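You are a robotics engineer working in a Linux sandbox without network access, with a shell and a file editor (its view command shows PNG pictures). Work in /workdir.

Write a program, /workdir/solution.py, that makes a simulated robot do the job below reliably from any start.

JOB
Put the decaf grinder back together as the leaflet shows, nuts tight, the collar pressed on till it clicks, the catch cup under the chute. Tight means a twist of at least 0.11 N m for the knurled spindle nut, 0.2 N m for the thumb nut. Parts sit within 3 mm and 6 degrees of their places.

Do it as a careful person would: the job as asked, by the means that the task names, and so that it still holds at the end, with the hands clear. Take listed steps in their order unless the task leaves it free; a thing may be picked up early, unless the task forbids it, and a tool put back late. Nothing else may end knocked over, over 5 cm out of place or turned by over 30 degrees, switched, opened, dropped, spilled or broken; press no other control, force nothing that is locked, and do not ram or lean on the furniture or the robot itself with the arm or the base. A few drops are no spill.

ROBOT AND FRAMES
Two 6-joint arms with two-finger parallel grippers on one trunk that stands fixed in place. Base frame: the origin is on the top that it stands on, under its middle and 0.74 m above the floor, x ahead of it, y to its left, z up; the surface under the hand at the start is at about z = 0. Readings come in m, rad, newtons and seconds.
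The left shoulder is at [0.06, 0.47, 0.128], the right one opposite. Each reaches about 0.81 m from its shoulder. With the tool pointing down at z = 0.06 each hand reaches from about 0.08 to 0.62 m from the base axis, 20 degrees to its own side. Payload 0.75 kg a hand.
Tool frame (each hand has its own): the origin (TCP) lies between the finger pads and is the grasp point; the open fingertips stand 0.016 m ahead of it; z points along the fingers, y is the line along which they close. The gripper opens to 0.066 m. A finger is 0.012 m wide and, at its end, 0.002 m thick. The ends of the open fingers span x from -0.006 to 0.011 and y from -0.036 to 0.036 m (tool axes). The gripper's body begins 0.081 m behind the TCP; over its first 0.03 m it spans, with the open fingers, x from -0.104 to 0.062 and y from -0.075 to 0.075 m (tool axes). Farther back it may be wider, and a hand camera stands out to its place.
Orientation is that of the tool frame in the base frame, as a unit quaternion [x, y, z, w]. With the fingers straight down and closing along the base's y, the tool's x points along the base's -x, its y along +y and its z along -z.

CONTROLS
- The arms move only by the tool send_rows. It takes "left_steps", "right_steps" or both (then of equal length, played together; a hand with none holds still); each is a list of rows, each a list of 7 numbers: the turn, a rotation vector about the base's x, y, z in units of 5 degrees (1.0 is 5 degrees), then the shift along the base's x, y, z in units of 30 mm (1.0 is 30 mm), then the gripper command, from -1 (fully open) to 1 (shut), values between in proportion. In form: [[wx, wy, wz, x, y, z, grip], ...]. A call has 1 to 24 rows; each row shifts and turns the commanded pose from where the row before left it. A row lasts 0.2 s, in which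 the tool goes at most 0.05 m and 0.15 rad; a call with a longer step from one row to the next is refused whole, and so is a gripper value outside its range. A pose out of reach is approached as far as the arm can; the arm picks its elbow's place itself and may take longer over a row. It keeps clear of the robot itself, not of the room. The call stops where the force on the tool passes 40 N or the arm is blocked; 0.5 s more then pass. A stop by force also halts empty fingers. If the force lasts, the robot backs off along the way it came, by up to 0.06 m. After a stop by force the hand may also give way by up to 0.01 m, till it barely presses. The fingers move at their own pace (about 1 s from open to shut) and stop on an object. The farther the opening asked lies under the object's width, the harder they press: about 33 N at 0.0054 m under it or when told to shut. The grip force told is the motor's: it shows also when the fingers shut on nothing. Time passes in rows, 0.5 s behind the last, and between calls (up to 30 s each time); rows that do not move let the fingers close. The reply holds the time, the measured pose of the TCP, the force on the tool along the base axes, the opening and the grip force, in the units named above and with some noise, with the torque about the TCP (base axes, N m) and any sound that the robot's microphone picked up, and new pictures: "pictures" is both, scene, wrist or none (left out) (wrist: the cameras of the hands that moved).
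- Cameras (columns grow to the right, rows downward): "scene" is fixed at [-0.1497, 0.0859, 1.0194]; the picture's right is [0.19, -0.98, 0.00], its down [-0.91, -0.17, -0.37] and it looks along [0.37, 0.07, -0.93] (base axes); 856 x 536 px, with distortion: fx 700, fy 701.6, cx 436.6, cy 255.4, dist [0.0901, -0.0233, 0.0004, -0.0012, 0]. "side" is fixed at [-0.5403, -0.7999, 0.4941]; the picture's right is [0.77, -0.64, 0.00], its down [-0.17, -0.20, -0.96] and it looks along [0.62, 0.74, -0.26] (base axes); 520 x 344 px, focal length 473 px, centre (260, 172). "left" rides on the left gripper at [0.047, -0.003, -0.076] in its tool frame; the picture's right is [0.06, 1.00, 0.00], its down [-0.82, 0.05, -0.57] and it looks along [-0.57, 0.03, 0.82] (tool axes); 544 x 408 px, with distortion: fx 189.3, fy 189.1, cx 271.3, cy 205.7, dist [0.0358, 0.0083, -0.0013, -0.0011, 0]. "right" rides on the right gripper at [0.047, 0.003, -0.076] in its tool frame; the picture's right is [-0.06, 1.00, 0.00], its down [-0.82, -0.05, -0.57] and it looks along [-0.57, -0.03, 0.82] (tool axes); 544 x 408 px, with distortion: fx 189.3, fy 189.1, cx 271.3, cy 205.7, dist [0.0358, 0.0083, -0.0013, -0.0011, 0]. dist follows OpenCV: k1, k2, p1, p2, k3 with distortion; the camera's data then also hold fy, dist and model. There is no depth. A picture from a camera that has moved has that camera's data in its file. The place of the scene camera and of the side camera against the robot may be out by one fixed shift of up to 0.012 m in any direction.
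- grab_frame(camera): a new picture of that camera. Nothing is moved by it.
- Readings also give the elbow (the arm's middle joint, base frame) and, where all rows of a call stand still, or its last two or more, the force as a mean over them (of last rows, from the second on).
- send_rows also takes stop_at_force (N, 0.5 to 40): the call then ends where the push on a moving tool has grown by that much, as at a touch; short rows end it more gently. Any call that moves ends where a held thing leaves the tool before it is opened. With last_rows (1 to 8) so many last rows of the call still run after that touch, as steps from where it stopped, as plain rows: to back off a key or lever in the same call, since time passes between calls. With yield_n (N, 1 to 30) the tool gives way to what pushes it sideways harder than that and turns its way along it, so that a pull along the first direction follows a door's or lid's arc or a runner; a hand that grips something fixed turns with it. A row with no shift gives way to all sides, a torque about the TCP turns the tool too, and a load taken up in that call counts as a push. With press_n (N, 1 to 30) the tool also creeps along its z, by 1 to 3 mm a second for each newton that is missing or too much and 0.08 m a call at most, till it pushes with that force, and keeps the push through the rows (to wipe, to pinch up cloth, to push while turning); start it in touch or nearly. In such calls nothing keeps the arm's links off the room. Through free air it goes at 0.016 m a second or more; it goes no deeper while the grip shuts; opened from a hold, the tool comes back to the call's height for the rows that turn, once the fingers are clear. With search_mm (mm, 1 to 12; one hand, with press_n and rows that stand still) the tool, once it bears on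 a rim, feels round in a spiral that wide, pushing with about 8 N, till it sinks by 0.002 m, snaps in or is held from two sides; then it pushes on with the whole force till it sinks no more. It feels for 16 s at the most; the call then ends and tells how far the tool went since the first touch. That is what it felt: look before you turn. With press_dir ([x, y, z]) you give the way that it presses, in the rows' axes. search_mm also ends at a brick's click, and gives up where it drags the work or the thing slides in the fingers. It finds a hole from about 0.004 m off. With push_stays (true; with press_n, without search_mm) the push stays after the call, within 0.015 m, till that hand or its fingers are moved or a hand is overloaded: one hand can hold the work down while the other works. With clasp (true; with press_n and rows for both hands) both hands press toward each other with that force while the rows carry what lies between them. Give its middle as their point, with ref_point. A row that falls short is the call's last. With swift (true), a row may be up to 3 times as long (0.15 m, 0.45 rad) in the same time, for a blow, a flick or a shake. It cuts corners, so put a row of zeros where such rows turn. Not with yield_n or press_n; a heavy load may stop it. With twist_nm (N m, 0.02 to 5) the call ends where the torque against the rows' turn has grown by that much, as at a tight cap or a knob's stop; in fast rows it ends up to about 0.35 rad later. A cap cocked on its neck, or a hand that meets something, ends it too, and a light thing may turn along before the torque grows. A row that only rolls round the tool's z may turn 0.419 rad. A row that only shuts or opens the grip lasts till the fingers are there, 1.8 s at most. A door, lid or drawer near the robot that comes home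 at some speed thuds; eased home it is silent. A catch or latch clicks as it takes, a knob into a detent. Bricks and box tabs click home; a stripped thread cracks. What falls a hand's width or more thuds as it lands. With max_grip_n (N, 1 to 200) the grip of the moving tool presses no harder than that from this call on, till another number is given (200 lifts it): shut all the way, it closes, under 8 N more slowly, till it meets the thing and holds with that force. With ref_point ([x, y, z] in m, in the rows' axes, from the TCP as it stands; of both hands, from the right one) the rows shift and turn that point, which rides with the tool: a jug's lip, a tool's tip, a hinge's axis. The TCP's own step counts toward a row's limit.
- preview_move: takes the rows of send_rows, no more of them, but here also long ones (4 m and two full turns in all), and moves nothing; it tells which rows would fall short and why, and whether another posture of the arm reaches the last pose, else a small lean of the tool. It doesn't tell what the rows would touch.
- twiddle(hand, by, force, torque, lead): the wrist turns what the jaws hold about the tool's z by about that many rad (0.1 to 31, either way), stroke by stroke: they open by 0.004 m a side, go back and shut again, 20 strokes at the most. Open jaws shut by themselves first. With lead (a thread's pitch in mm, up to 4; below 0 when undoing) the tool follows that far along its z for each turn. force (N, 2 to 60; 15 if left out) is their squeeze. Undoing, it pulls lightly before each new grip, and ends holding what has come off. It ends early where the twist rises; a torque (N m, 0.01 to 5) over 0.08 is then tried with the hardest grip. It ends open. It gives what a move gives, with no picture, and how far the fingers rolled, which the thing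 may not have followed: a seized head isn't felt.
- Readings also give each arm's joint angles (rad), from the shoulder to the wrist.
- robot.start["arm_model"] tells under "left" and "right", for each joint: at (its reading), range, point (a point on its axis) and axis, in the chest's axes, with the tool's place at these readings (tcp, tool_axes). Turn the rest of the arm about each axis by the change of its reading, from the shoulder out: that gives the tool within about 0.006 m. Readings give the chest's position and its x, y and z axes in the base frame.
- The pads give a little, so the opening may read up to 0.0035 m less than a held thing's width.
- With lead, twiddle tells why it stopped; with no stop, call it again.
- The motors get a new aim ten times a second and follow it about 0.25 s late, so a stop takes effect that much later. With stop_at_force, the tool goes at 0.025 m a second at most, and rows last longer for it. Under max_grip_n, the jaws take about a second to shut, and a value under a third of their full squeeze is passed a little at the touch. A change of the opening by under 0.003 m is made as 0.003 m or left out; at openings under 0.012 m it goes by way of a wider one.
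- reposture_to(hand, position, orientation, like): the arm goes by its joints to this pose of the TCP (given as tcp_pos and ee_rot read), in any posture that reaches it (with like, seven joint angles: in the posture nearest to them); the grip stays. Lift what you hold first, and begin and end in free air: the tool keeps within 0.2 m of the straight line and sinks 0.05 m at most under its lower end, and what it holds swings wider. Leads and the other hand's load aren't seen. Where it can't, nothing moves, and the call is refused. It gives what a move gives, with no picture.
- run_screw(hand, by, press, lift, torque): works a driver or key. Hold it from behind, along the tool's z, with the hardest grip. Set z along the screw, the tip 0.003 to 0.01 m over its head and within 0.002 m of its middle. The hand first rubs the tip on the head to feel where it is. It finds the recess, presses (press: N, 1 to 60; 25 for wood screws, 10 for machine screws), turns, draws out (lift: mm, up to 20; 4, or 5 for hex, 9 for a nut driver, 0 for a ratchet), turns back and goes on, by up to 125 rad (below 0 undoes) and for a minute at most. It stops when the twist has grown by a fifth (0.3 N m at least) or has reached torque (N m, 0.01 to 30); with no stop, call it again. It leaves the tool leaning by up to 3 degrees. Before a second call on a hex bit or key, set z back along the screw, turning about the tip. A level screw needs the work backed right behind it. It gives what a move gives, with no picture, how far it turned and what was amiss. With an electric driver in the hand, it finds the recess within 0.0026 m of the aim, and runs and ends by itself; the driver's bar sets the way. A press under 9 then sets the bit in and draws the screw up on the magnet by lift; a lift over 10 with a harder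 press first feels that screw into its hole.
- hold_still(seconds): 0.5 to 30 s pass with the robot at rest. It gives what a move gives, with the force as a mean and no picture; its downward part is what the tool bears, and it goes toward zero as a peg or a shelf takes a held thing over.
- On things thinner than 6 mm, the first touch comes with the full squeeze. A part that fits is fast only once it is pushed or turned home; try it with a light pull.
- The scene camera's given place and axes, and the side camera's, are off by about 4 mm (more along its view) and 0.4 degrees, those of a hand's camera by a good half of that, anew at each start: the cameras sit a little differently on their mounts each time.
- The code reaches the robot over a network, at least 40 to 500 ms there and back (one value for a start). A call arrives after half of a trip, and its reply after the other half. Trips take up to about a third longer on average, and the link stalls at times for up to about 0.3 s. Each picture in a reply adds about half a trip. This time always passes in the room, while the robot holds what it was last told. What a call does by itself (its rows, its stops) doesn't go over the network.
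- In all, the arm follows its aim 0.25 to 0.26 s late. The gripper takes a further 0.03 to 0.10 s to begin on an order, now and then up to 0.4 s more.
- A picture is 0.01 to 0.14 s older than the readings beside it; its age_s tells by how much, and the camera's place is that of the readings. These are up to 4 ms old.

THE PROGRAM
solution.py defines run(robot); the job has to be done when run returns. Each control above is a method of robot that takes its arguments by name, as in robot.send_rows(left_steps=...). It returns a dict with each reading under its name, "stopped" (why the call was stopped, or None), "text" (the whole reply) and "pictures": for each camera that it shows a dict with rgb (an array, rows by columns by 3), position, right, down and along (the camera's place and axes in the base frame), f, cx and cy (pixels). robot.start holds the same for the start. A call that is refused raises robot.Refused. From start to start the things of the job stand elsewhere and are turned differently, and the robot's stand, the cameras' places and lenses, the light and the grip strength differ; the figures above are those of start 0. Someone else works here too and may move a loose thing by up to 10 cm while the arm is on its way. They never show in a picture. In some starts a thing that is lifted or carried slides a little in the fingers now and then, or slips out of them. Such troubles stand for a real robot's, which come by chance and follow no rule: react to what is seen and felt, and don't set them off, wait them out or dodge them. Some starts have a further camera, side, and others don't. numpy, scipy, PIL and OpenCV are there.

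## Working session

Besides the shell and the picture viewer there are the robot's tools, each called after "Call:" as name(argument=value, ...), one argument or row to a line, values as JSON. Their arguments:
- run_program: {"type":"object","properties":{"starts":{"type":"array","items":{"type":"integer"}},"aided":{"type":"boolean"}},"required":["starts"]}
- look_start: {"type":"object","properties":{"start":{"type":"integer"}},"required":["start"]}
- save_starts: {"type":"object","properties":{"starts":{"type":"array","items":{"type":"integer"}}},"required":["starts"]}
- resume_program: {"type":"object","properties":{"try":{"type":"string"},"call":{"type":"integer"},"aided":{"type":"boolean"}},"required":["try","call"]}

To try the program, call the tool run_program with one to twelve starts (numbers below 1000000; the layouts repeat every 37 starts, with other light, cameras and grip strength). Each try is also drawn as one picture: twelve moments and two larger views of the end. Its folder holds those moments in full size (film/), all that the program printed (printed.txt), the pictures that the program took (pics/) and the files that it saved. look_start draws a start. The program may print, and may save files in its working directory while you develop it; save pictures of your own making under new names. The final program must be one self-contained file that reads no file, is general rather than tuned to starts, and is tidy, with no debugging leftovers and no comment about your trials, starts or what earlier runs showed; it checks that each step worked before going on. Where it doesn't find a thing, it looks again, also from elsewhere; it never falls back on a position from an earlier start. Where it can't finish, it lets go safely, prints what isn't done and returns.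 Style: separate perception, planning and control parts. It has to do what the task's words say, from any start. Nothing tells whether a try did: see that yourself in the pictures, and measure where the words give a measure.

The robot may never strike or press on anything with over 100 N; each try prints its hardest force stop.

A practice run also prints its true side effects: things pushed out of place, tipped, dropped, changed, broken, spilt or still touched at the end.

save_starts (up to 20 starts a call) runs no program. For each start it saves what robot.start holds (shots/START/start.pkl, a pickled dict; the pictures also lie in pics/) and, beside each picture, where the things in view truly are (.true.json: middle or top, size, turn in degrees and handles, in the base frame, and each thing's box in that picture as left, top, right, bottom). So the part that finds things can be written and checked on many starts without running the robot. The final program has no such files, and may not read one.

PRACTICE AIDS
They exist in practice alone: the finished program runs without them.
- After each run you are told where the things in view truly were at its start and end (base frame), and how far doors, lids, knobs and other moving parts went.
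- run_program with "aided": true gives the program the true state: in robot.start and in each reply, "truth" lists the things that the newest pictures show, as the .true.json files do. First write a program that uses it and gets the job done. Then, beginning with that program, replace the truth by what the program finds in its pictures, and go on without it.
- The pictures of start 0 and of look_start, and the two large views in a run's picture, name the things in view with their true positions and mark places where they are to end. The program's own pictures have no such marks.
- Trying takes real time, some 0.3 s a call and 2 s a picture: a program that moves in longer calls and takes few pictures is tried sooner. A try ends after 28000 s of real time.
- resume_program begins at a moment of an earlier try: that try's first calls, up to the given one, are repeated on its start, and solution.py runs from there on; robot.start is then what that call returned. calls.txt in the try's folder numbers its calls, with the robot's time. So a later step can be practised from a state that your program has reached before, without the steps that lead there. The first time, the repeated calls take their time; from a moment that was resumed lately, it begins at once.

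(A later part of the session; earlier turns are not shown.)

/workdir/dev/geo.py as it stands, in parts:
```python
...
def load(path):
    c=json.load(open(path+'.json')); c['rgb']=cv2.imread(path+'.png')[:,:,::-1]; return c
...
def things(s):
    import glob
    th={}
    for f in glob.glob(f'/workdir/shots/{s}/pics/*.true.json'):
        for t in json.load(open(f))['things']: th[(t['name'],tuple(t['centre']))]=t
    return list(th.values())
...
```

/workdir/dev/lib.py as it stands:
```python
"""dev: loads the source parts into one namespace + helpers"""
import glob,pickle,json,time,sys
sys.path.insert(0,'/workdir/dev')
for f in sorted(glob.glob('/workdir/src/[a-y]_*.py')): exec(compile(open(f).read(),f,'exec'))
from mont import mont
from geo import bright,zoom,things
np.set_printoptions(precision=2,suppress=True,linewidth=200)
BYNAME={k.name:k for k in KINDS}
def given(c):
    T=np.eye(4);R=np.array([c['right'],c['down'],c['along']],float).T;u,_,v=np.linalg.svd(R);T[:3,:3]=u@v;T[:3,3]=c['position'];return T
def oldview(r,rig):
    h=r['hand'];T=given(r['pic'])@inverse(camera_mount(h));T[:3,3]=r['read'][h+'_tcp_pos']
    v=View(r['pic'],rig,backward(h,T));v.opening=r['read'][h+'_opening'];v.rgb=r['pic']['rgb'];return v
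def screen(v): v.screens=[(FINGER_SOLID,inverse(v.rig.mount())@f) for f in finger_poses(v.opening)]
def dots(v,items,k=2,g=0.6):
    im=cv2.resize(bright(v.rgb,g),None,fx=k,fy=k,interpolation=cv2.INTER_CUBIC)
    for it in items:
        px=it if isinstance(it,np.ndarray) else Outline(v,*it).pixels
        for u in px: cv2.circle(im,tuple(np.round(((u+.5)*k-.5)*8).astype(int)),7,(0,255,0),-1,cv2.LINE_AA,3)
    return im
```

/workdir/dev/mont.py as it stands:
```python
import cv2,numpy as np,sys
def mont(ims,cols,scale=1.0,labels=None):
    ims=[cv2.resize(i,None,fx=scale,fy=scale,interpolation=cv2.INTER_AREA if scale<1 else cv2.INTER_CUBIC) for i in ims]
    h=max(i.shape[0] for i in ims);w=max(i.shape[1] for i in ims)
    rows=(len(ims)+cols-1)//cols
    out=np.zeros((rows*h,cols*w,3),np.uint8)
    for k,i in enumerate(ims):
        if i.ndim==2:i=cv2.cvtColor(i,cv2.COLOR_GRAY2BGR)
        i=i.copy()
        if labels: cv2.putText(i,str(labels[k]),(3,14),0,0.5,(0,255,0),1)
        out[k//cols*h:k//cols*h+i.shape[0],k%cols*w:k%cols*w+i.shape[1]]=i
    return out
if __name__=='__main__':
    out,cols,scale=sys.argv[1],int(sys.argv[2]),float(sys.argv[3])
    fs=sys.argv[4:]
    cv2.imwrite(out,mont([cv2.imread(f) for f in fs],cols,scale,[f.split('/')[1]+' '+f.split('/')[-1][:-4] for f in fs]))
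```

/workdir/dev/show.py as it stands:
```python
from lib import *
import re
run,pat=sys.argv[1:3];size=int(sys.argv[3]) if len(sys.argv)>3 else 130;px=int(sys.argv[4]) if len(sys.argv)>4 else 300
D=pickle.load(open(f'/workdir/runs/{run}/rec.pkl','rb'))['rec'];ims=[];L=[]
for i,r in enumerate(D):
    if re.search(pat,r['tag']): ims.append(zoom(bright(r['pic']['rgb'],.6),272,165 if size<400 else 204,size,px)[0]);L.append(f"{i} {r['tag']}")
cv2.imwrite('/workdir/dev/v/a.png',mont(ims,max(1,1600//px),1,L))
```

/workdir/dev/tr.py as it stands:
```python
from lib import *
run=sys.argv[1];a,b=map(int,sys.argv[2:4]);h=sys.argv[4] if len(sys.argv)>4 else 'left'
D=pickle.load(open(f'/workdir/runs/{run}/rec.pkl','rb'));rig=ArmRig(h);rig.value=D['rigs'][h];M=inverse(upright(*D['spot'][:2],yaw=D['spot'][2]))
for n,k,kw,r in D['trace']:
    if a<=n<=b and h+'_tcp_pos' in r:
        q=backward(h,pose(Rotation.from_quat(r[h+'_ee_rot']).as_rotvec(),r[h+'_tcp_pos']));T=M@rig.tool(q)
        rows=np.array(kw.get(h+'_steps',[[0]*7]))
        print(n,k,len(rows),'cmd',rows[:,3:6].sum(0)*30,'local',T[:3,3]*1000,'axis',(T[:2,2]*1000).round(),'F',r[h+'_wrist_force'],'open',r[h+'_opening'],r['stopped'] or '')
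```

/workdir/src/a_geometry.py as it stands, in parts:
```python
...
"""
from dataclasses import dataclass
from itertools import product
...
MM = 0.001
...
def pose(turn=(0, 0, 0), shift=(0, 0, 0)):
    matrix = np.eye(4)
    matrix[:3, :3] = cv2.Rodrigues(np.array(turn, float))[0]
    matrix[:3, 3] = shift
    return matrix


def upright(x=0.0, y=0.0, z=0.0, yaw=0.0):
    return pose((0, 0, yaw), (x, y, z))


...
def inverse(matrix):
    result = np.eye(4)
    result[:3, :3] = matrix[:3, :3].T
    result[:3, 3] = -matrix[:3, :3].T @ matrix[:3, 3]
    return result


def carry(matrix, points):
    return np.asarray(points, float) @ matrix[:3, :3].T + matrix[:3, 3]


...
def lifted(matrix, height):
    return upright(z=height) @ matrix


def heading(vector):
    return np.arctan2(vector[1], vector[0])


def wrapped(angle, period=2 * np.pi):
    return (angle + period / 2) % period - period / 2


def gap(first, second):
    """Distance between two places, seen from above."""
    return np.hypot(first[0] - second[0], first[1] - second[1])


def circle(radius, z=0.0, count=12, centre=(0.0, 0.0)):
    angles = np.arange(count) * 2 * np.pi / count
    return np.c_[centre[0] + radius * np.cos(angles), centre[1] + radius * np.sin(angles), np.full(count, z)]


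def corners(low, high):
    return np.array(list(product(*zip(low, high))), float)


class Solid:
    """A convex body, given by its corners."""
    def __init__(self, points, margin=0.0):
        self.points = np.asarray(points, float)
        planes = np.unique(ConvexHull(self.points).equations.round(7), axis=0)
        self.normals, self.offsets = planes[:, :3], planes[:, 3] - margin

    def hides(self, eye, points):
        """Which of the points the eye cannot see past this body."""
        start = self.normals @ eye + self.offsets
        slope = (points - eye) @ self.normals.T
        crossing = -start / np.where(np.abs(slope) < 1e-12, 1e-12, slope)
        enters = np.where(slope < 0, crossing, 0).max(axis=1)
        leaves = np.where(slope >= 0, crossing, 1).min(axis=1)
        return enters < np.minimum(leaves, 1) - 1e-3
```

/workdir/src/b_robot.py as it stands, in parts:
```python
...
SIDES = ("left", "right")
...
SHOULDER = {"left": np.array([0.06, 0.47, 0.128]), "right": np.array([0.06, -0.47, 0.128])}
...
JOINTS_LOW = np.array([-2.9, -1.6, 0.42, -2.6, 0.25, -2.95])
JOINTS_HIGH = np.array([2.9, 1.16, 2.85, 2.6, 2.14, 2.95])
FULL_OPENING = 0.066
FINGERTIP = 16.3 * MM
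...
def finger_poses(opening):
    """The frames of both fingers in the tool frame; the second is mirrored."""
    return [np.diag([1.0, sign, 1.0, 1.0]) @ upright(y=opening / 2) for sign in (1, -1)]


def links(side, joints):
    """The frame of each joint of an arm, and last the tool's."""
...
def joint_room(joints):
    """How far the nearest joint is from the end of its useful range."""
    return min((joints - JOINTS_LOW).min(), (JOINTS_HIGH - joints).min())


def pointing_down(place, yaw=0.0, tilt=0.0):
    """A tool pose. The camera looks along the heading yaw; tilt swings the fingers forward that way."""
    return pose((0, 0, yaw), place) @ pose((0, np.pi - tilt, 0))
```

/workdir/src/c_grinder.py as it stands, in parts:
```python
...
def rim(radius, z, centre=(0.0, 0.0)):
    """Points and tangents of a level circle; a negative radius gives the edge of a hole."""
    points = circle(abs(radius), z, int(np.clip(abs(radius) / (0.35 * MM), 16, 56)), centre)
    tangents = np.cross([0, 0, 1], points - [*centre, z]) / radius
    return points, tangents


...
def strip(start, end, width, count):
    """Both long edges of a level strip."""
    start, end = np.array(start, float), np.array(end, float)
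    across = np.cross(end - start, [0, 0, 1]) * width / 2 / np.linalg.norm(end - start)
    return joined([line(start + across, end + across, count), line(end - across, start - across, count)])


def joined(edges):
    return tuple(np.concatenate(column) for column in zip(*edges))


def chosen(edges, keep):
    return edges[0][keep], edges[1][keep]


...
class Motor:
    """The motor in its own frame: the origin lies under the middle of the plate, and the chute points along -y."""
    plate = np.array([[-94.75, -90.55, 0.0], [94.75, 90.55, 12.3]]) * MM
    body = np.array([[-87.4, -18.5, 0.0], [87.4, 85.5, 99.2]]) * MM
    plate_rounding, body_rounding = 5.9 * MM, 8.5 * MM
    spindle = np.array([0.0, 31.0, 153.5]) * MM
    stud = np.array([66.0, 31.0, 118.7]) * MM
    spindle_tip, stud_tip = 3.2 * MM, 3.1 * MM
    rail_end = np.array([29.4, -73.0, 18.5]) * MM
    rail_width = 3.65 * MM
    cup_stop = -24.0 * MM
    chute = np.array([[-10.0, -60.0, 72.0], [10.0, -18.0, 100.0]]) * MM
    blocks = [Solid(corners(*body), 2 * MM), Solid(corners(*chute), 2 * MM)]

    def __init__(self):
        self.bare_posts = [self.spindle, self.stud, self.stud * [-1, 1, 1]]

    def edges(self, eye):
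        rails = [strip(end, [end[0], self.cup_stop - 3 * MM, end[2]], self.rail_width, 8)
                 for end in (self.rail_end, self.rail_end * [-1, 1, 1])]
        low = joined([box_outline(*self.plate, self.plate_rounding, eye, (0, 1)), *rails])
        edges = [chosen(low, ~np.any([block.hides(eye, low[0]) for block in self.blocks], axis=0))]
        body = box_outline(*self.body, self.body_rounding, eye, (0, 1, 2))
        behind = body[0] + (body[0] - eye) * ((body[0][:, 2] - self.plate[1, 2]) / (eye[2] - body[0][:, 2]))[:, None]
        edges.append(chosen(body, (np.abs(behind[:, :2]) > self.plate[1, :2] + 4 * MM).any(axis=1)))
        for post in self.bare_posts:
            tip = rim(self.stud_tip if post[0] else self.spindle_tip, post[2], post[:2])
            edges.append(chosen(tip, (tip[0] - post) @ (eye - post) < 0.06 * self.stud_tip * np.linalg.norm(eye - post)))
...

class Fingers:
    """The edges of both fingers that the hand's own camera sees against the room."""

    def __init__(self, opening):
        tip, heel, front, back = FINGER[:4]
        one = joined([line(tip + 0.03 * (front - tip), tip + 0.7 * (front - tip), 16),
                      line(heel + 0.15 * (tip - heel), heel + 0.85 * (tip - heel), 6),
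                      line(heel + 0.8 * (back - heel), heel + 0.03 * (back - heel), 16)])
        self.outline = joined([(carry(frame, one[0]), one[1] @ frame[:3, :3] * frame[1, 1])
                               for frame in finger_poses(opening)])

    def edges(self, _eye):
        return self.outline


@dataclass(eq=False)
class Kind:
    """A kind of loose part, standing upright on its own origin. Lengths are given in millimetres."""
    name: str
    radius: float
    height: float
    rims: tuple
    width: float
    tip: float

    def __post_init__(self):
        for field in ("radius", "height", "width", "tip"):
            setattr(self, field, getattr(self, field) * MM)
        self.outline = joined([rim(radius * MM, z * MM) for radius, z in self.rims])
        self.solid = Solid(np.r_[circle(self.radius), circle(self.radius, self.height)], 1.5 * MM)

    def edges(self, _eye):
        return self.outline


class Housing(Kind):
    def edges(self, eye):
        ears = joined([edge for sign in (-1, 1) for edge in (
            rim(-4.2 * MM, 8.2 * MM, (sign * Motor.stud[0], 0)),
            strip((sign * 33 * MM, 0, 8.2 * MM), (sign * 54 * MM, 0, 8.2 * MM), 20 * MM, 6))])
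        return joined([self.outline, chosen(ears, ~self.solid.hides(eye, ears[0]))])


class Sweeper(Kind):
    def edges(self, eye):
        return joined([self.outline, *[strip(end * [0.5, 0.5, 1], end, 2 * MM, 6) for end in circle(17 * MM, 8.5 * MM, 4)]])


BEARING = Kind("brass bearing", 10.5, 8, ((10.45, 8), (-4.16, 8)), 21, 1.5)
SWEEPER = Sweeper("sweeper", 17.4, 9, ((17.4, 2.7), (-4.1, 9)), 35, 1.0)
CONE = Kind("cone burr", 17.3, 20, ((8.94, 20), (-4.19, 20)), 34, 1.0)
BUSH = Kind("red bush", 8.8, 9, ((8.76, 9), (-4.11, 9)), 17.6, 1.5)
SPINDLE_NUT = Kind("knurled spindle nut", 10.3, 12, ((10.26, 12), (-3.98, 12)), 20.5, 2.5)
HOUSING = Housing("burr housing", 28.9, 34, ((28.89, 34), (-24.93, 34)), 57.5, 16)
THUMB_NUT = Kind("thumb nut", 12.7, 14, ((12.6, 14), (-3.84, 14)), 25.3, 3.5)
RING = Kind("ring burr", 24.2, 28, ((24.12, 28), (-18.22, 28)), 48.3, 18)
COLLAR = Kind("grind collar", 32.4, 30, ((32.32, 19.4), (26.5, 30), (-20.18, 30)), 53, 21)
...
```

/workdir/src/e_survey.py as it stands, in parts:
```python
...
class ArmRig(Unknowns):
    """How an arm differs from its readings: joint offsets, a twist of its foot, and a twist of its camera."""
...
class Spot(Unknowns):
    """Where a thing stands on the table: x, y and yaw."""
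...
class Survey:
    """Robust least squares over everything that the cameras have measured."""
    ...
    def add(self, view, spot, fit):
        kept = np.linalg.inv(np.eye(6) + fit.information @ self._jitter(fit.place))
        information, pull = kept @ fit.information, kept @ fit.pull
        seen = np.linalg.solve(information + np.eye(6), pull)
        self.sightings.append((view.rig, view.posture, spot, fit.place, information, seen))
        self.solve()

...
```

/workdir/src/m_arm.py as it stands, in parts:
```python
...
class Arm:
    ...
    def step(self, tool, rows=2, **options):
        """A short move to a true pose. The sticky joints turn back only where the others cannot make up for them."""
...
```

```bash
cd /workdir/dev; head -22 ../runs/022_start0/printed.txt | cut -c1-220; python3 tr.py 022_start0 40 66 | cut -c1-200; python3 show.py 022_start0 'thumb|housing on|seated' 200 300; cat t18.out
```

```text
[[ 2.   4.   6.   8.  10.  12.  14.  16.  18.  20.  22.  24.  26. ]
 [-0.3 -0.1 -0.5  0.1  0.2  0.3  0.5  0.4  0.3  0.2  0.1  0.1  0.1]
 [-0.8 -0.6  0.1  0.   0.1  0.1  0.  -0.3  0.1  0.  -0.1 -0.2 -0.3]
 [ 0.4  0.5 -1.3  0.   0.2 -0.2  0.   0.4  0.   0.4  0.5  2.2  4. ]
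 [ 4.1  3.3  3.1  3.5  3.8  4.1  3.7  5.5  3.8  4.   6.2 12.6 16.8]]
burr housing: [0.359, 0.17, 0.117] local [  0.5  31.5 117. ] z [0.1, 0.134] tilt 0 yaw -91.0 call 18
0.98245615 [  327.56   170.7  -1583.41] grinder motor: [0.327, 0.17, 0.078] local [ 0.7 -0.6 78. ] z [0.0, 0.155] tilt 0 yaw -91.0 burr housing: [0.359, 0.17, 0.117] local [  0.3  31.4 117. ] z [0.1, 0.134] tilt 0 yaw -9
pick thumb nut [1.   0.98] spot-truth [-0.65  0.33] err [ -4.1  -10.79   0.77   0.07   0.62  -6.05] opening 0.0238 33.0 call 36
  in hand q 0.88 at [-1.22 -0.19 25.29] axis [  10.81    7.62 -999.91] change [-1.47  0.63 -0.65] opening 0.0238
  in hand q 0.86 at [-0.28 -0.12 23.81] axis [  16.93    7.49 -999.83] change [ 0.94  0.06 -1.48] opening 0.0238
  motor 0.99 [-0.22 -0.27 -0.44] thumb nut: [0.364, 0.234, 0.138] local [-63.5  35.7 138. ] z [0.131, 0.146] tilt 1 yaw -179.0 believed [-64.05  34.84 139.23]
[[ 2. ]
 [ 4.1]
 [-2. ]
 [ 4.7]
 [ 2.8]]
   thumb nut: [0.364, 0.234, 0.131] local [-63.5  35.7 131. ] z [0.123, 0.138] tilt 1 yaw -179.0 believed foot 124.35062575479822 call 52
turned -2.55 tq [-0.1, -0.12, 0.01] F [-5.2  4.3 -2.1] open 0.0238 at [-66.22  32.59 146.05]  [-66.5  29.7 127. ] z [0.12, 0.134] tilt 1 yaw 36.0 None [] call 53
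turned -5.0 tq [-0.16, -0.37, 0.05] F [-7.1  4.6 -9.5] open 0.0238 at [-67.01  33.83 138.97]  [-66.5  30.7 122. ] z [0.115, 0.129] tilt 0 yaw 110.0 None [] call 65
turned -5.02 tq [-0.21, -0.1, -0.01] F [-0.4  7.8 -7.4] open 0.0151 at [-70.75  39.15 141.82]  [-70.4  23.6 121. ] z [0.114, 0.128] tilt 0 yaw -144.0 None [] call 77
turned -5.01 tq [-0.13, -0.06, 0.03] F [-5.9  3.3 -2.5] open 0.0 at [-65.95  32.73 145.34]  [-70.4  23.6 121. ] z [0.114, 0.128] tilt 0 yaw -29.0 None [] call 89
turned -5.02 tq [-0.09, -0.15, 0.03] F [-6.2  3.6 -3.6] open 0.0 at [-65.62  32.94 145.2 ]  [-70.4  23.6 121. ] z [0.114, 0.128] tilt 0 yaw 36.0 None [] call 101
40 send_rows 2 cmd [-0.11  0.05 -0.96] local [-63.89  34.51 154.83] axis [-11.  13.] F [0.3, -0.8, 3.5] open 0.0238 
41 send_rows 2 cmd [ 0.38 -0.28  0.49] local [-63.89  34.5  153.73] axis [-11.  13.] F [1.7, -2.3, 3.4] open 0.0238 
42 send_rows 3 cmd [-1.07  0.85 14.66] local [-64.17  34.21 157.57] axis [-6. 20.] F [8.4, -5.5, 0.9] open 0.0238 
43 send_rows 3 cmd [  0.78  -0.6  -16.19] local [-64.49  34.31 153.84] axis [-13.  14.] F [-0.6, 0.1, 2.7] open 0.0238 
44 send_rows 3 cmd [-1.62  1.19  0.84] local [-65.1   33.22 153.09] axis [-20.   4.] F [-3.1, 2.0, -0.5] open 0.0238 
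45 send_rows 3 cmd [ 0.84 -0.59 15.35] local [-64.67  33.71 157.07] axis [-9. 19.] F [7.1, -4.1, 0.1] open 0.0238 
46 send_rows 3 cmd [  0.53  -0.83 -18.63] local [-64.68  33.9  151.74] axis [-12.  14.] F [1.4, -0.9, 3.9] open 0.0238 
47 send_rows 2 cmd [-0.03  0.01  0.09] local [-64.78  33.99 149.94] axis [-15.  12.] F [1.2, -0.7, 3.4] open 0.0238 
48 send_rows 3 cmd [-0.76  0.59 16.1 ] local [-65.09  33.89 153.14] axis [-10.  15.] F [3.1, -2.9, -5.2] open 0.0238 
49 send_rows 3 cmd [  0.79  -0.6  -16.19] local [-64.48  33.89 150.63] axis [-13.  12.] F [-2.1, 1.1, 0.7] open 0.0238 
50 send_rows 3 cmd [-1.61  1.18  1.06] local [-65.69  32.31 149.99] axis [-22.   2.] F [-1.0, 1.9, -0.4] open 0.0238 
51 send_rows 3 cmd [ 0.91 -0.65 15.13] local [-64.97  33.31 154.35] axis [-12.  16.] F [6.8, -4.1, -0.2] open 0.0238 
52 send_rows 3 cmd [  0.67  -0.5  -18.19] local [-64.39  34.19 149.53] axis [-13.  12.] F [0.9, -0.6, 2.8] open 0.0238 
53 send_rows 18 cmd [0. 0. 0.] local [-66.02  32.52 145.65] axis [-11. -35.] F [-5.2, 4.3, -2.1] open 0.0238 
54 send_rows 1 cmd [0. 0. 0.] local [-65.91  32.63 145.86] axis [-14. -35.] F [-7.3, 6.0, -3.3] open 0.0348 
55 send_rows 24 cmd [0. 0. 0.] local [-65.46  32.63 143.08] axis [-42.  -8.] F [-3.4, 3.8, -1.7] open 0.0348 
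56 send_rows 11 cmd [0. 0. 0.] local [-64.86  31.93 145.67] axis [-42. -33.] F [-6.0, 4.6, -2.5] open 0.0348 
57 send_rows 3 cmd [ 0.74 -0.01  0.68] local [-62.98  34.94 138.53] axis [-19. -16.] F [7.8, -6.6, 0.4] open 0.0348 
58 send_rows 2 cmd [0. 0. 0.] local [-63.38  34.54 138.44] axis [-17. -14.] F [8.8, -6.6, 1.4] open 0.0348 
59 send_rows 2 cmd [0. 0. 0.] local [-63.38  34.64 139.24] axis [-17. -14.] F [8.4, -7.6, 1.6] open 0.0348 
60 send_rows 2 cmd [0. 0. 0.] local [-63.38  34.64 139.44] axis [-17. -14.] F [8.2, -6.5, 2.1] open 0.0348 
61 send_rows 2 cmd [0. 0. 0.] local [-63.38  34.64 139.54] axis [-17. -14.] F [8.7, -5.7, 1.6] open 0.0348 
62 send_rows 2 cmd [0. 0. 0.] local [-63.48  34.64 139.64] axis [-17. -14.] F [9.0, -6.3, 1.7] open 0.0348 
63 send_rows 1 cmd [0. 0. 0.] local [-61.95  32.16 139.29] axis [-15. -18.] F [4.5, -6.4, 1.2] open 0.0236 
64 send_rows 24 cmd [0. 0. 0.] local [-68.85  32.12 138.7 ] axis [10.  4.] F [-0.3, 2.2, 0.8] open 0.0238 
65 send_rows 11 cmd [0. 0. 0.] local [-67.13  33.72 138.75] axis [ 11. -13.] F [-7.1, 4.6, -9.5] open 0.0238 
66 send_rows 1 cmd [0. 0. 0.] local [-66.04  34.12 140.43] axis [ 15. -13.] F [-2.4, 2.2, -4.4] open 0.0348 
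0 q 0.891 chi [1.6, 1.5, 1.0, 1.1] plate(1,0)=94.77 plate(1,1)=90.55 plate(1,2)=13.04 plate_rounding=6.42 body(1,0)=87.41 body(0,1)=-18.48 body(1,1)=85.63 body(1,2)=99.93 body_rounding=8.78 spindle1=31.13 spindle2=154.11 spindle_tip=3.20 stud0=65.95 stud1=31.14 stud2=119.27 stud_tip=3.10 rail_end0=29.41 rail_end2=18.74 rail_width=3.66 |bearingr=10.40 |bearingr=-4.20 |sweeperr=17.34 z=2.76 |sweeperr=-4.13 |sweeperr=7.77 x0=2.62 x1=9.15 |ne burrr=8.94 |ne burrr=-4.25 |ed bushr=8.63 |ed bushr=-4.19 |dle nutr=10.45 |dle nutr=-4.01 |housingr=28.60 |housingr=-24.80 x0=12.16 x1=4.21 x2=7.97 x3=14.51 x4=65.66 x5=8.74 |umb nutr=12.64 |umb nutr=-3.85 |ng burrr=23.97 |ng burrr=-18.19 | collarr=32.53 z=19.30 | collarr=26.39 | collarr=-20.18 | hopperr=29.02 | hopperr=-26.16 |bed lidr=29.25 z=9.00 |bed lidr=9.91 z=27.40 |tch cupr=24.98 z=57.10
3 q 0.9 chi [1.3, 1.4, 1.0, 0.8] plate(1,0)=94.76 plate(1,1)=90.56 plate(1,2)=13.38 plate_rounding=6.63 body(1,0)=87.41 body(0,1)=-18.51 body(1,1)=85.61 body(1,2)=99.93 body_rounding=8.90 spindle1=31.09 spindle2=153.98 spindle_tip=3.20 stud0=65.92 stud1=31.11 stud2=119.22 stud_tip=3.09 rail_end0=29.40 rail_end2=18.97 rail_width=3.67 |bearingr=10.35 |bearingr=-4.23 |sweeperr=17.34 z=2.67 |sweeperr=-4.18 |sweeperr=7.60 x0=2.46 x1=9.09 |ne burrr=8.94 |ne burrr=-4.27 |ed bushr=8.55 |ed bushr=-4.21 |dle nutr=10.58 |dle nutr=-4.01 |housingr=28.47 |housingr=-24.85 x0=11.95 x1=4.24 x2=7.98 x3=15.96 x4=65.67 x5=9.87 |umb nutr=12.66 |umb nutr=-3.87 |ng burrr=23.89 |ng burrr=-18.20 | collarr=32.71 z=18.44 | collarr=26.02 | collarr=-20.11 | hopperr=29.02 | hopperr=-26.17 |bed lidr=29.27 z=8.50 |bed lidr=9.68 z=26.94 |tch cupr=25.12 z=56.91
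6 q 0.901 chi [1.3, 1.5, 0.9, 0.8] plate(1,0)=94.79 plate(1,1)=90.60 plate(1,2)=13.37 plate_rounding=6.65 body(1,0)=87.42 body(0,1)=-18.53 body(1,1)=85.59 body(1,2)=99.93 body_rounding=8.87 spindle1=31.03 spindle2=154.08 spindle_tip=3.19 stud0=65.92 stud1=31.06 stud2=119.27 stud_tip=3.09 rail_end0=29.41 rail_end2=18.98 rail_width=3.67 |bearingr=10.34 |bearingr=-4.23 |sweeperr=17.35 z=2.59 |sweeperr=-4.19 |sweeperr=7.57 x0=2.46 x1=9.02 |ne burrr=8.94 |ne burrr=-4.27 |ed bushr=8.56 |ed bushr=-4.22 |dle nutr=10.61 |dle nutr=-4.01 |housingr=28.47 |housingr=-24.88 x0=11.94 x1=4.25 x2=8.05 x3=16.54 x4=65.70 x5=9.36 |umb nutr=12.63 |umb nutr=-3.90 |ng burrr=23.88 |ng burrr=-18.20 | collarr=32.91 z=17.36 | collarr=25.80 | collarr=-20.09 | hopperr=29.01 | hopperr=-26.15 |bed lidr=29.22 z=8.69 |bed lidr=9.53 z=26.58 |tch cupr=25.16 z=56.94
sd [0.06 0.06 0.21 0.21 0.05 0.05 0.06 0.05 0.15 0.06 0.09 0.02 0.03 0.05 0.08 0.01 0.02 0.11 0.03 0.05 0.05 0.05 0.11 0.05 0.05 0.08 0.1  0.05 0.05 0.06 0.06 0.06 0.06 0.04 0.04 0.04 0.03 0.11 0.1
 0.07 0.17 0.05 0.05 0.05 0.04 0.07 0.15 0.06 0.06 0.08 0.07 0.12 0.58 0.07 0.54 0.15 0.84]
brass bearing [0.77 0.58 0.81 1.   1.   0.99]
sweeper [0.96 0.92 0.91 0.98 0.97 0.91 1.   0.96]
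cone burr [1.   0.99 1.   1.   0.81 1.   0.89 1.   0.97]
red bush [0.89 0.97 0.94 0.97 0.9  0.99 0.98]
knurled spindle nut [0.87 0.69 0.81 0.84 0.8 ]
burr housing [0.97 0.95 0.9  0.92 0.83 0.93 0.82 0.91 0.88]
thumb nut [1.   1.   1.   1.   0.91 0.55 0.92 0.44 0.92 0.63 0.87 0.65]
ring burr [0.98 0.91 0.94 0.99 0.87 1.   0.97]
grind collar [0.7  0.65 0.8  0.66 0.54 0.52]
bean hopper [0.79 0.91 0.77 0.73 0.68]
knobbed lid [0.8  0.76 0.96 0.9  0.78 0.63]
catch cup [0.78 0.83 0.77 0.85 0.87]
```

```bash
cd /workdir; python3 - <<'E'
s=open('src/c_grinder.py').read()
s=s.replace("[[-94.75, -90.55, 0.0], [94.75, 90.55, 12.3]]","[[-94.8, -90.6, 0.0], [94.8, 90.6, 13.4]]").replace("[87.4, 85.5, 99.2]","[87.4, 85.6, 100.0]")
s=s.replace("5.9 * MM, 8.5 * MM","6.6 * MM, 8.9 * MM").replace("31.0, 153.5]","31.0, 154.1]").replace("31.0, 118.7]","31.0, 119.3]").replace("-73.0, 18.5]","-73.0, 19.0]")
a=s.index('@dataclass(eq=False)\nclass Kind')
s=s[:a]+'''class Kind:
    """A kind of loose part, standing upright on its own origin. Lengths are given in millimetres.

    rims: the radius and height of each edge that shows from above, the top's outer edge first.
    grip: its width where it is held, and the height of the fingertips then.
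    """
    period = None

    def __init__(self, name, radius, height, rims, grip):
        self.name, self.radius, self.height = name, radius * MM, height * MM
        self.rims = np.array(rims) * MM
        self.width, self.tip = np.array(grip) * MM
        self.outline = joined([rim(*each) for each in self.rims] + self.details())
        self.crown = cylinder(self.rims[0, 0], self.rims[0, 1], margin=0.5 * MM)
        self.solids = [cylinder(self.radius, self.height)]

    def details(self):
        return []

    def edges(self, eye):
        points = self.outline[0]
        return chosen(self.outline, (points[:, 2] > self.rims[0, 1] - MM) | ~self.crown.hides(eye, points))


class Housing(Kind):
    period = np.pi
    ear = np.array([66.0, 12.0, 8.0]) * MM

    def __init__(self, *sizes):
        super().__init__(*sizes)
        reach, radius, height = self.ear
        self.solids.append(Solid(corners((-reach - radius, -radius, 0), (reach + radius, radius, height))))

    def details(self):
        reach, radius, height = self.ear
        edges = []
        for x in (-reach, reach):
            eye = rim(radius, height, (x, 0))
            edges += [rim(-4.25 * MM, height, (x, 0)), chosen(eye, np.abs(eye[0][:, 0]) > reach - 0.7 * radius)]
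        return edges


class Sweeper(Kind):
    period = np.pi / 2

    def details(self):
        return [strip(end * [0.6, 0.6, 1], end, 2.5 * MM, 5) for end in circle(16.5 * MM, self.height, 4)]


BEARING = Kind("brass bearing", 10.5, 8, [(10.35, 8), (-4.23, 8)], (21, 1.2))
SWEEPER = Sweeper("sweeper", 17.4, 9, [(7.57, 9), (-4.19, 9), (17.35, 2.6)], (34.6, 1.0))
CONE = Kind("cone burr", 17.3, 20, [(8.94, 20), (-4.27, 20)], (34.6, 0.8))
BUSH = Kind("red bush", 8.8, 9, [(8.56, 9), (-4.22, 9)], (17.4, 1.2))
SPINDLE_NUT = Kind("knurled spindle nut", 10.6, 12, [(10.6, 12), (-4.0, 12)], (20.6, 2.0))
HOUSING = Housing("burr housing", 28.6, 34, [(28.47, 34), (-24.88, 34)], (57, 16))
THUMB_NUT = Kind("thumb nut", 12.7, 14, [(12.63, 14), (-3.9, 14)], (25, 2.5))
RING = Kind("ring burr", 24.2, 28, [(23.9, 28), (-18.2, 28)], (48, 17))
COLLAR = Kind("grind collar", 32.7, 30, [(26.0, 30), (-20.1, 30), (32.7, 18.4)], (52, 21))
HOPPER = Kind("bean hopper", 29, 75, [(29.0, 75), (-26.15, 75)], (58, 52))
LID = Kind("knobbed lid", 29.2, 28, [(9.7, 27), (29.25, 8.7)], (20, 15))
CUP = Kind("catch cup", 26, 58, [(25.15, 57)], (51, 33))
KINDS = (BEARING, SWEEPER, CONE, BUSH, SPINDLE_NUT, HOUSING, THUMB_NUT, RING, COLLAR, HOPPER, LID, CUP)


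class Step:
    """A step of the leaflet: where a part goes in the motor's frame. Lengths are given in millimetres.

    entry and seat: the heights of the part's foot where it first meets what it goes on, and where it is home.
    """

    def __init__(self, kind, place, entry, seat):
        self.kind, self.place, self.entry, self.seat = kind, np.array(place) * MM, entry * MM, seat * MM

    def at(self, height):
        return upright(*self.place, height)

    def path(self):
        """The part's poses, from where it hovers in free air to where the fingers let go."""
        return [self.at(self.entry + HOVER), self.at(self.entry), self.at(self.seat)]


class OverSpindle(Step):
    """A part that has to pass over the spindle before it meets its seat."""

    def path(self):
        return [self.at(max(self.entry, SPINDLE_TOP + 4 * MM) + HOVER), self.at(self.entry), self.at(self.seat)]


class Screwing(Step):
    """A nut. Its thread begins at the height start, and it has to end with the given twist."""
    PITCH = 1.25 * MM

    def __init__(self, kind, place, entry, start, seat, twist):
        super().__init__(kind, place, entry, seat)
        self.start, self.twist = start * MM, twist


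class Clicking(OverSpindle):
    """A part that is pressed home."""


class Sliding(Step):
    """A part that slides in along the motor's y."""
    RUN = 0.05

    def path(self):
        outside = upright(y=-self.RUN) @ self.at(self.seat + MM)
        return [lifted(outside, HOVER), outside, self.at(self.seat + MM)]


HOVER = 0.025
SPINDLE, SPINDLE_TOP = (0, 31), 155 * MM
STEPS = (Step(BEARING, SPINDLE, 155, 100), Step(SWEEPER, SPINDLE, 155, 108), Step(CONE, SPINDLE, 155, 117),
         Step(BUSH, SPINDLE, 155, 137), Screwing(SPINDLE_NUT, SPINDLE, 155, 154.4, 146.8, 0.11),
         OverSpindle(HOUSING, SPINDLE, 120, 100),
         Screwing(THUMB_NUT, (-66, 31), 120, 115.5, 108, 0.2), Screwing(THUMB_NUT, (66, 31), 120, 115.5, 108, 0.2),
         OverSpindle(RING, SPINDLE, 134, 112), Clicking(COLLAR, SPINDLE, 140, 122),
         Step(HOPPER, SPINDLE, 160, 145), Step(LID, SPINDLE, 225, 212), Sliding(CUP, (0, -48), 13.4, 13.4))
'''
s=s.replace('''    blocks = [Solid(corners(*body), 2 * MM), Solid(corners(*chute), 2 * MM)]

    def __init__(self):
        self.bare_posts = [self.spindle, self.stud, self.stud * [-1, 1, 1]]
''','''    blocks = [Solid(corners(*body), 2 * MM), Solid(corners(*chute), 2 * MM)]

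    def __init__(self):
        self.bare_posts = [self.spindle, self.stud, self.stud * [-1, 1, 1]]
        self.solids = [Solid(corners(*box)) for box in (self.plate, self.body, self.chute)]
        self.solids += [cylinder(4 * MM, post[2] + MM).moved(upright(*post[:2])) for post in self.bare_posts]
        self.solids.append(Solid(corners(self.rail_end * [-1.07, 1, 0], self.rail_end * [1.07, 0, 1])))
''')
s=s.replace('''class Fingers:''','''class Leaflet:
    """The leaflet stands like a tent. The origin lies under the middle of its face's foot, and y points behind it."""
    width, height, lean, depth = 0.42, 0.265, 0.152, 0.193
    solid = Solid([[x, *corner] for x, corner in product((-width / 2, width / 2), ((0, 0), (lean, height), (depth, 0)))])


class Fingers:''')
open('src/c_grinder.py','w').write(s)
s=open('src/a_geometry.py').read()
s=s.replace('''        self.normals, self.offsets = planes[:, :3], planes[:, 3] - margin

''','''        self.normals, self.offsets = planes[:, :3], planes[:, 3] - margin

    def moved(self, place):
        solid = copy(self)
        solid.points, solid.normals = carry(place, self.points), self.normals @ place[:3, :3].T
        solid.offsets = self.offsets - solid.normals @ place[:3, 3]
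        return solid

''').replace("from dataclasses","from copy import copy\nfrom dataclasses")
s+='''

def cylinder(radius, height, margin=0.0):
    return Solid(np.r_[circle(1.02 * radius), circle(1.02 * radius, height)], margin)
'''
open('src/a_geometry.py','w').write(s)
s=open('src/b_robot.py').read()
s+='''

def box_points(low, high, spacing=0.018):
    """Points on the faces of a box."""
    points = np.array(list(product(*[np.linspace(a, b, 2 + int((b - a) / spacing)) for a, b in zip(low, high)])))
    return points[((points == low) | (points == high)).any(axis=1)]


def finger_points():
    heights = np.array([11, 3, -6, -17, -30, -45, -60, -76])
    back, front, outside = (np.interp(-heights, (-16.3, 39, 60), sizes)
                            for sizes in ((-1.8, -22, -28), (8.7, 20, 21), (2, 24, 42)))
    return np.array([[a + share * (b - a), y, z] for a, b, outer, z in zip(back, front, outside, heights)
                     for share in (0, 0.5, 1) for y in (0, outer)]) * MM


HAND_BOXES = np.array([[[-38, -75, -150], [38, 75, -80]], [[30, -22, -110], [63, 22, -66]],
                       [[-105, -26, -150], [-38, 26, -92]]]) * MM
HAND_POINTS, FINGER_POINTS = np.concatenate([box_points(*box) for box in HAND_BOXES]), finger_points()
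PLINTHS = [solid.moved(upright(*SHOULDER[side][:2])) for side in SIDES
           for solid in (cylinder(0.108, 0.02), cylinder(0.062, 0.17))]
TRUNK = cylinder(0.055, 1.0)


def arm_balls(side, joints, tool, opening):
    """Centres and radii of balls that cover an arm, with the room that each of its parts needs."""
    frames = links(side, joints)
    shoulder, elbow, wrist = (frames[k][:3, 3] for k in (1, 2, 4))
    bones = np.r_[np.linspace(shoulder, elbow, 6)[4:], np.linspace(elbow, wrist, 9), np.linspace(wrist, tool[:3, 3], 9)[1:3]]
    fingers = np.concatenate([carry(tool @ frame, FINGER_POINTS) for frame in finger_poses(opening)])
    return (np.r_[bones, carry(tool, HAND_POINTS), fingers],
            np.repeat([0.05, 0.007, 0.0025], [len(bones), len(HAND_POINTS), len(fingers)]))
'''
open('src/b_robot.py','w').write(s)
E
cat > src/k_plan.py <<'E'


# ======================================================================================================================
# Planning: grasps, places to hand a part over, and routes
# ======================================================================================================================

class Room:
    """The solids that one arm has to keep clear of."""
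    EASY = 0.015

    def __init__(self, arm, solids):
        self.arm = arm
        self.normals = np.concatenate([solid.normals for solid in solids] + [[[0, 0, 1]]]).astype(np.float32)
        self.offsets = np.concatenate([solid.offsets for solid in solids] + [[0]]).astype(np.float32)
        self.firsts = np.cumsum([0] + [len(solid.offsets) for solid in solids])

    def gaps(self, joints, opening, cargo=None):
        """The gap that the arm leaves to each solid, and last to the table. Cargo is points in the tool frame."""
        tool = self.arm.rig.tool(joints)
        centres, radii = arm_balls(self.arm.side, joints, tool, opening)
        if cargo is not None:
            centres, radii = np.r_[centres, carry(tool, cargo)], np.r_[radii, np.zeros(len(cargo))]
        beyond = self.normals @ centres.T.astype(np.float32) + self.offsets[:, None]
        return (np.maximum.reduceat(beyond, self.firsts) - radii).min(axis=1)

    def cost(self, tools, opening):
        """How awkward these tool poses are; infinite if one of them is out of reach or not free."""
        total = 0.0
        for tool in tools:
            joints = self.arm.rig.joints(tool)
            room = joint_room(joints)
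            if room < 0 or (gaps := self.gaps(joints, opening)).min() < 0:
                return np.inf
            total += 2 * np.square(np.clip(1 - gaps / self.EASY, 0, 1)).sum() + 6 * max(0, 0.2 - room)
            total += 0.4 * abs(joints[3]) + 0.15 * abs(joints[5])
        return total / len(tools)

    def raised(self, joints, height):
        """The same posture with the tool at least this high, drawn in and turned up as far as the reach asks."""
        tool = self.arm.rig.tool(joints)
        if tool[2, 3] >= height:
            return joints
        inward = (SHOULDER[self.arm.side] - tool[:3, 3]) * [1, 1, 0]
        for share in np.arange(0, 0.6, 0.03):
            above = self.arm.rig.joints(pose(shift=share * inward) @ lifted(tool, height - tool[2, 3]))
            if above[2] > JOINTS_LOW[2] + 0.1:
                break
        above[5] = joints[5] + wrapped(above[5] - joints[5])
        return np.clip(above, JOINTS_LOW, JOINTS_HIGH)

    def route(self, goal, opening, cargo=None):
        """Close-set postures that lead to a tool pose, as low as they can with room to spare; else None."""
        start, end = self.arm.joints, self.arm.rig.joints(goal)
        ends = [(self.arm.rig.tool(joints)[:3, 3], self.gaps(joints, opening, cargo) - 2 * MM) for joints in (start, end)]
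        best, best_spare = None, -0.012
        for height in np.arange(0.06, 0.4, 0.03):
            stops = [start, self.raised(start, height), self.raised(end, height), end]
            course = np.concatenate([np.linspace(a, b, 2 + int(np.abs((b - a) * [1, 1, 1, .5, .5, .3]).max() / 0.04))[1:]
                                     for a, b in zip(stops, stops[1:])])
            spare = min(self._spare(joints, opening, cargo, ends) for joints in course)
            if spare >= 0:
                return course
            if spare > best_spare:
                best, best_spare = course, spare
        return best

    def _spare(self, joints, opening, cargo, ends):
        """By how much a posture on a route keeps its distance, which may be less near the route's ends."""
        place = self.arm.rig.tool(joints)[:3, 3]
        wanted = np.min([gaps + 0.15 * np.linalg.norm(place - end) for end, gaps in ends], axis=0)
        return (self.gaps(joints, opening, cargo) - np.minimum(wanted, 0.022)).min()

    def sweep(self, joints, opening):
        """The range over which the wrist can roll freely from this posture."""
        ends = []
        for stride, limit in ((-0.1, JOINTS_LOW[5] + 0.15), (0.1, JOINTS_HIGH[5] - 0.15)):
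            free = joints[5]
            for roll in np.arange(joints[5] + stride, limit, stride):
                if self.gaps(np.r_[joints[:5], roll], opening).min() < 0:
                    break
                free = roll
            ends.append(free)
        return ends


def open_width(kind):
    return min(kind.width + 0.016, FULL_OPENING)


def grasp_pose(kind, place, yaw, tilt):
    """The tool pose that takes a part standing at a place. A nut is taken on the axis that the wrist rolls about."""
    low = kind.tip + abs(np.sin(tilt)) * (0.0067 if tilt > 0 else 0.0037)
    middle = (low + kind.height) / 2
    across = 0.0 if kind in (SPINDLE_NUT, THUMB_NUT) and not tilt else 2 * MM
    return pointing_down(carry(place, [0, 0, middle]), yaw, tilt) @ pose(shift=(-across, 0, (middle - low) / np.cos(tilt) - FINGERTIP))


def rise(kind):
    """How far above its grasp the hand waits to look at a part."""
    return kind.height - kind.tip + 0.035


@dataclass
class Plan:
    """How an arm takes a part, and where it sets it down for the other if it cannot fit it itself."""
    cost: float
    arm: object
    yaw: float
    tilt: float
    relay: np.ndarray = None


class Planner:
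    YAWS = np.arange(-np.pi, np.pi, np.pi / 12)
    TILTS = (0.0, -0.2, 0.2, -0.4, 0.4, -0.6, 0.6, 0.8, 1.0)

    def __init__(self, bench, arms):
        self.bench, self.arms = bench, arms

    def room(self, arm, without=None):
        other = self.arms["left" if arm.side == "right" else "right"]
        centres, radii = arm_balls(other.side, other.joints, other.tool, other.opening)
        bones = [Solid(corners(centre - radius, centre + radius)) for centre, radius in zip(centres, radii) if radius > 0.02]
        hand = Solid(corners((-0.105, -0.075, -0.15), (0.063, 0.075, FINGERTIP))).moved(other.tool)
        return Room(arm, [*self.bench.solids(without), *PLINTHS, TRUNK, *bones, hand])

    def grasps(self, room, kind, place, tilts):
        """All free grasps of a part at a place, the easiest first."""
        yaws = self.YAWS
        if kind is SWEEPER:
            yaws = heading(place[:, 0]) + np.arange(4) * np.pi / 2
        elif kind is HOUSING:
            yaws = heading(place[:, 0]) + np.add.outer([0, np.pi], [-1.05, -0.8, -0.55, -0.3, 0.3, 0.55, 0.8, 1.05]).ravel()
        plans = []
        for yaw, tilt in product(yaws, tilts):
            tool = grasp_pose(kind, place, yaw, tilt)
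            cost = room.cost([tool, lifted(tool, rise(kind))], open_width(kind)) + 2 * abs(tilt)
            if cost < np.inf:
                plans.append(Plan(cost, room.arm, yaw, tilt))
        return sorted(plans, key=lambda plan: plan.cost)

    def placing(self, room, kind, held, path, keyed=False):
        """The cost of the easiest way to bring a held part along a path of poses, and the part's turn for it."""
        turns = np.array([0, np.pi]) if keyed else self.YAWS
        costs = [room.cost([place @ upright(yaw=turn) @ inverse(held) for place in path[::-1]], release_width(kind))
                 for turn in turns]
        return min(costs), turns[np.argmin(costs)]

    def fitting(self, room, step, held):
        path = [self.bench.motor.pose() @ place for place in step.path()]
        return self.placing(room, step.kind, held, path, step.kind is HOUSING)

    def _direct(self, room, step, place):
        """Plans by which one arm takes a part from a place and fits it."""
        kind, known, plans = step.kind, {}, []
        for plan in self.grasps(room, kind, place, (0.0,) if isinstance(step, Screwing) else self.TILTS):
            key = (plan.tilt, plan.yaw if kind is HOUSING else None)
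            if key not in known:
                known[key] = self.fitting(room, step, inverse(grasp_pose(kind, place, plan.yaw, plan.tilt)) @ place)[0]
            plan.cost += known[key]
            if plan.cost < np.inf:
                plans.append(plan)
        return plans

    def _relays(self, rooms, fitters, step, thing):
        """Plans by which an arm moves a part to a free place from where one of the fitters can go on."""
        kind, place, plans = step.kind, thing.spot.pose(), []
        for room in rooms:
            grasps = self.grasps(room, kind, place, self.TILTS)[:40]
            firsts = list({plan.tilt: plan for plan in grasps[::-1]}.values())[::-1][:3]
            for spot in self._free_places(room, kind)[:12] if grasps else []:
                spot = spot @ upright(yaw=thing.spot.value[2])
                costs = [self.placing(room, kind, inverse(grasp_pose(kind, place, plan.yaw, plan.tilt)) @ place,
                                      [lifted(spot, HOVER), spot])[0] for plan in firsts]
                if min(costs) == np.inf or not (onward := [plan for fitter in fitters for plan in self._direct(fitter, step, spot)]):
                    continue
                rest = dict(zip([plan.tilt for plan in firsts], np.array(costs) + min(plan.cost for plan in onward)))
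                plans += [Plan(plan.cost + rest[plan.tilt] + 1, plan.arm, plan.yaw, plan.tilt, spot)
                          for plan in grasps if rest.get(plan.tilt, np.inf) < np.inf]
                break
        return plans

    def _free_places(self, room, kind):
        """Bare places on the table, first those that are roomy and in easy reach of this arm and the left one."""
        points = np.array(list(product(np.arange(0.08, 0.5, 0.015), np.arange(-0.2, 0.5, 0.015), [0.005])))
        gaps = np.maximum.reduceat(room.normals @ points.T + room.offsets[:, None], room.firsts)[:-1].min(axis=0)
        gaps -= max(np.hypot(*solid.points[:, :2].T).max() for solid in kind.solids)
        reaches = np.array([np.linalg.norm((points - SHOULDER[side])[:, :2], axis=1) for side in (room.arm.side, "left")])
        strain = (np.maximum(reaches - 0.47, 0) + np.maximum(0.3 - reaches, 0)).sum(axis=0) - np.minimum(gaps, 0.06)
        places = []
        for point in points[[k for k in np.argsort(strain) if gaps[k] > 0.018]]:
            if all(gap(point, other) > 0.04 for other in places):
                places.append(point)
        return [upright(*point[:2]) for point in places]

    def plans(self, step, thing):
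        """All ways to get a part to its place, the easiest first."""
        rooms = [self.room(self.arms[side], thing) for side in SIDES]
        fitters = rooms if isinstance(step, Sliding) else rooms[:1]
        plans = [plan for room in fitters for plan in self._direct(room, step, thing.spot.pose())]
        if min((plan.cost for plan in plans), default=np.inf) > 5:
            plans += self._relays(rooms, fitters, step, thing)
        return sorted(plans, key=lambda plan: plan.cost)


def release_width(kind):
    return min(kind.width + 0.01, FULL_OPENING)
E
cat > src/g_bench.py <<'E'


# ======================================================================================================================
# Perception: what stands on the bench
# ======================================================================================================================

@dataclass(eq=False)
class Thing:
    """A loose part on the table."""
    kind: Kind
    spot: Spot


class Bench:
    """What is known of the motor, the leaflet and the loose parts."""

    def __init__(self):
        self.survey = Survey()
        self.shape = Motor()
        self.motor = self.leaflet = None
        self.things, self.clutter, self.fitted = [], [], []

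    def solids(self, without=None):
        placed = [(thing.kind.solids, thing.spot.pose()) for thing in self.things if thing is not without]
        if self.motor is not None:
            placed.append((self.shape.solids, self.motor.pose()))
            placed += [(step.kind.solids, self.motor.pose() @ step.at(step.seat)) for step in self.fitted]
        if self.leaflet is not None:
            placed.append(([Leaflet.solid], self.leaflet))
        return [solid.moved(place) for solids, place in placed for solid in solids] + self.clutter
E
cat > dev/p1.py <<'E'
from lib import *
def truth_of(s):
    T=[]
    for f in sorted(glob.glob(f'/workdir/shots/{s}/pics/*.true.json')):
        for t in json.load(open(f))['things']:
            if not any(t['name']==u['name'] and t['centre']==u['centre'] for u in T):T.append(t)
    return T
class Fake:
    def __init__(s,side): s.side=side;s.rig=ArmRig(side);s.opening=.066;s.park()
    def park(s):
        a=.0 if s.side=='left' else .6;s.joints=s.rig.joints(pointing_down(SHOULDER[s.side]*[1,1,0]+[.2*np.cos(a),.2*np.sin(a),.27],a))
    @property
    def tool(s): return s.rig.tool(s.joints)
def bench_of(T):
    b=Bench()
    for t in T:
        y=np.radians(t['yaw']);c=t['centre']
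        if t['name']=='grinder motor': b.motor=Spot(*c[:2],y)
        elif t['name']=='grinder leaflet': b.leaflet=upright(*c[:2],0,y)@upright(y=-.0965)
        elif t['name'] in BYNAME and c[1]>-.4: b.things.append(Thing(BYNAME[t['name']],Spot(*c[:2],y)))
    return b
if __name__=='__main__':
  for s in (map(int,sys.argv[1:]) if sys.argv[1:] else range(37)):
    T=truth_of(s);b=bench_of(T);arms={h:Fake(h) for h in SIDES};P=Planner(b,arms);out=[];t0=time.time()
    for st in STEPS:
        c=[t for t in b.things if t.kind is st.kind]
        if not c: out.append('?');b.fitted.append(st);continue
        th=c[0];txt=''
        for k in range(2):
            pl=P.plans(st,th)
            if not pl: txt+=f'NONE({st.kind.name}{th.spot.value[:2]})';break
            p=pl[0];txt+=f"{p.arm.side[0]}{p.cost:.0f}"+(f"t{p.tilt*10:.0f}" if p.tilt else '')
            if p.relay is None:break
            txt+='>';th.spot=Spot(*p.relay[:2,3],th.spot.value[2])
        out.append(txt);b.things.remove(th);b.fitted.append(st)
    print(s,b.motor.value[:2],round(np.degrees(b.motor.value[2])),' '.join(out),f'{time.time()-t0:.0f}s',flush=True)
E
cd dev; OMP_NUM_THREADS=1 timeout 550 python3 p1.py
```

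```text
0 [0.32 0.17] -90 l1 l1 l1 l2 l1 l0 l4t4>l1 l1 NONE(ring burr[ 0.31 -0.03]) l2t6 l2t8 l0 l1t-4 35s
1 [0.39 0.18] -94 l1 l1 l2t2 l1 l2 l0 r3>l1 r4t4>l1 NONE(ring burr[0.1  0.07]) l2t4 l3t10 l0 l2t6 33s
2 [0.34 0.16] -90 l1 l1 l1 l2t-2 l4t-2>l1 l0 r3>l1 l1 NONE(ring burr[0.52 0.06]) l1t4 l1t6 r1>l0 l2t-4 32s
3 [0.38 0.17] -87 l1 l1 l1 l1 l2 l0 l2 r4>l2 NONE(ring burr[ 0.16 -0.05]) l0 l0 l1t6 l2t-4 31s
4 [0.38 0.16] -104 l1 l1 l1 l1 l1 l0 l1 l1 NONE(ring burr[ 0.25 -0.06]) l1t4 l2t8 l2t6 l2t8 30s
5 [0.39 0.18] -89 l1 l1 l1 l2 l1 l0 l1 l1 NONE(ring burr[0.23 0.1 ]) l2t4 l2t8 l2t8 l2t-4 28s
6 [0.4  0.17] -91 l1 l1 l1 l1 l1 l0 l1 r3>l1 NONE(ring burr[0.25 0.11]) r1>l0 l2t6 l1t6 l2t8 30s
7 [0.41 0.12] 89 l1 l1 l1 l1 l1 l0 l1 l1 NONE(ring burr[ 0.53 -0.05]) l1t4 r1>l0 r1>l0 NONE(catch cup[ 0.4  -0.15]) 49s
8 [0.34 0.19] -98 l1 l1 l1 l1 l1 l0 l1 r4t2>l1 NONE(ring burr[ 0.38 -0.08]) l1 l2t8 l1t2 l2t-4 26s
9 [0.31 0.13] -6 l2t2 l1 l1 l1 l1 l0 r6t-2>l3 l3 NONE(ring burr[ 0.44 -0.06]) r3t-2>l1t-2 l2t8 l1t2 r1t-4 31s
10 [0.39 0.15] 95 l1 l1t2 l1 l1 l1 l0 l1 l5t-6>l1 NONE(ring burr[ 0.33 -0.05]) l3t8 r3t8>l0 l0 NONE(catch cup[ 0.23 -0.18]) 54s
11 [0.32 0.21] 161 l2t-2 l1 l2t-2 l1 l1 l0 l1 l5t6>l1 NONE(ring burr[0.12 0.16]) l1t4 l1t-2 l2t8 l2t-4 27s
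12 [0.33 0.28] 97 l1 NONE(sweeper[0.19 0.41]) l1 l2t2 l1 l0 l1 l3t2>l1 NONE(ring burr[0.13 0.02]) l0 l0t2 l0 l2t-6 31s
13 [0.36 0.07] -92 l1 l1 l1 l1 l1 l0 l1 NONE(thumb nut[0.19 0.21]) NONE(ring burr[ 0.41 -0.23]) l3t6 l0t2 r2>l1t2 l1t-4 18s
14 [0.38 0.15] -91 l1 l1 l1 l1 l1 l0 l1 l1 NONE(ring burr[ 0.38 -0.18]) l1t2 l1t6 l2t-4 l2t-4 15s
15 [0.39 0.07] 109 l1 l1 l1 l1 l1 l0 NONE(thumb nut[0.1  0.12]) r5t-2>l2 NONE(ring burr[0.2  0.12]) l0 l2t4 l1t2 r3>l2t-4 27s
16 [0.2  0.06] -88 l1 l1 l1 l1 l1 l1 l1 l4t2>l1 NONE(ring burr[0.47 0.02]) l1t2 r6t10>l2t6 l4t10 NONE(catch cup[ 0.33 -0.2 ]) 31s
```

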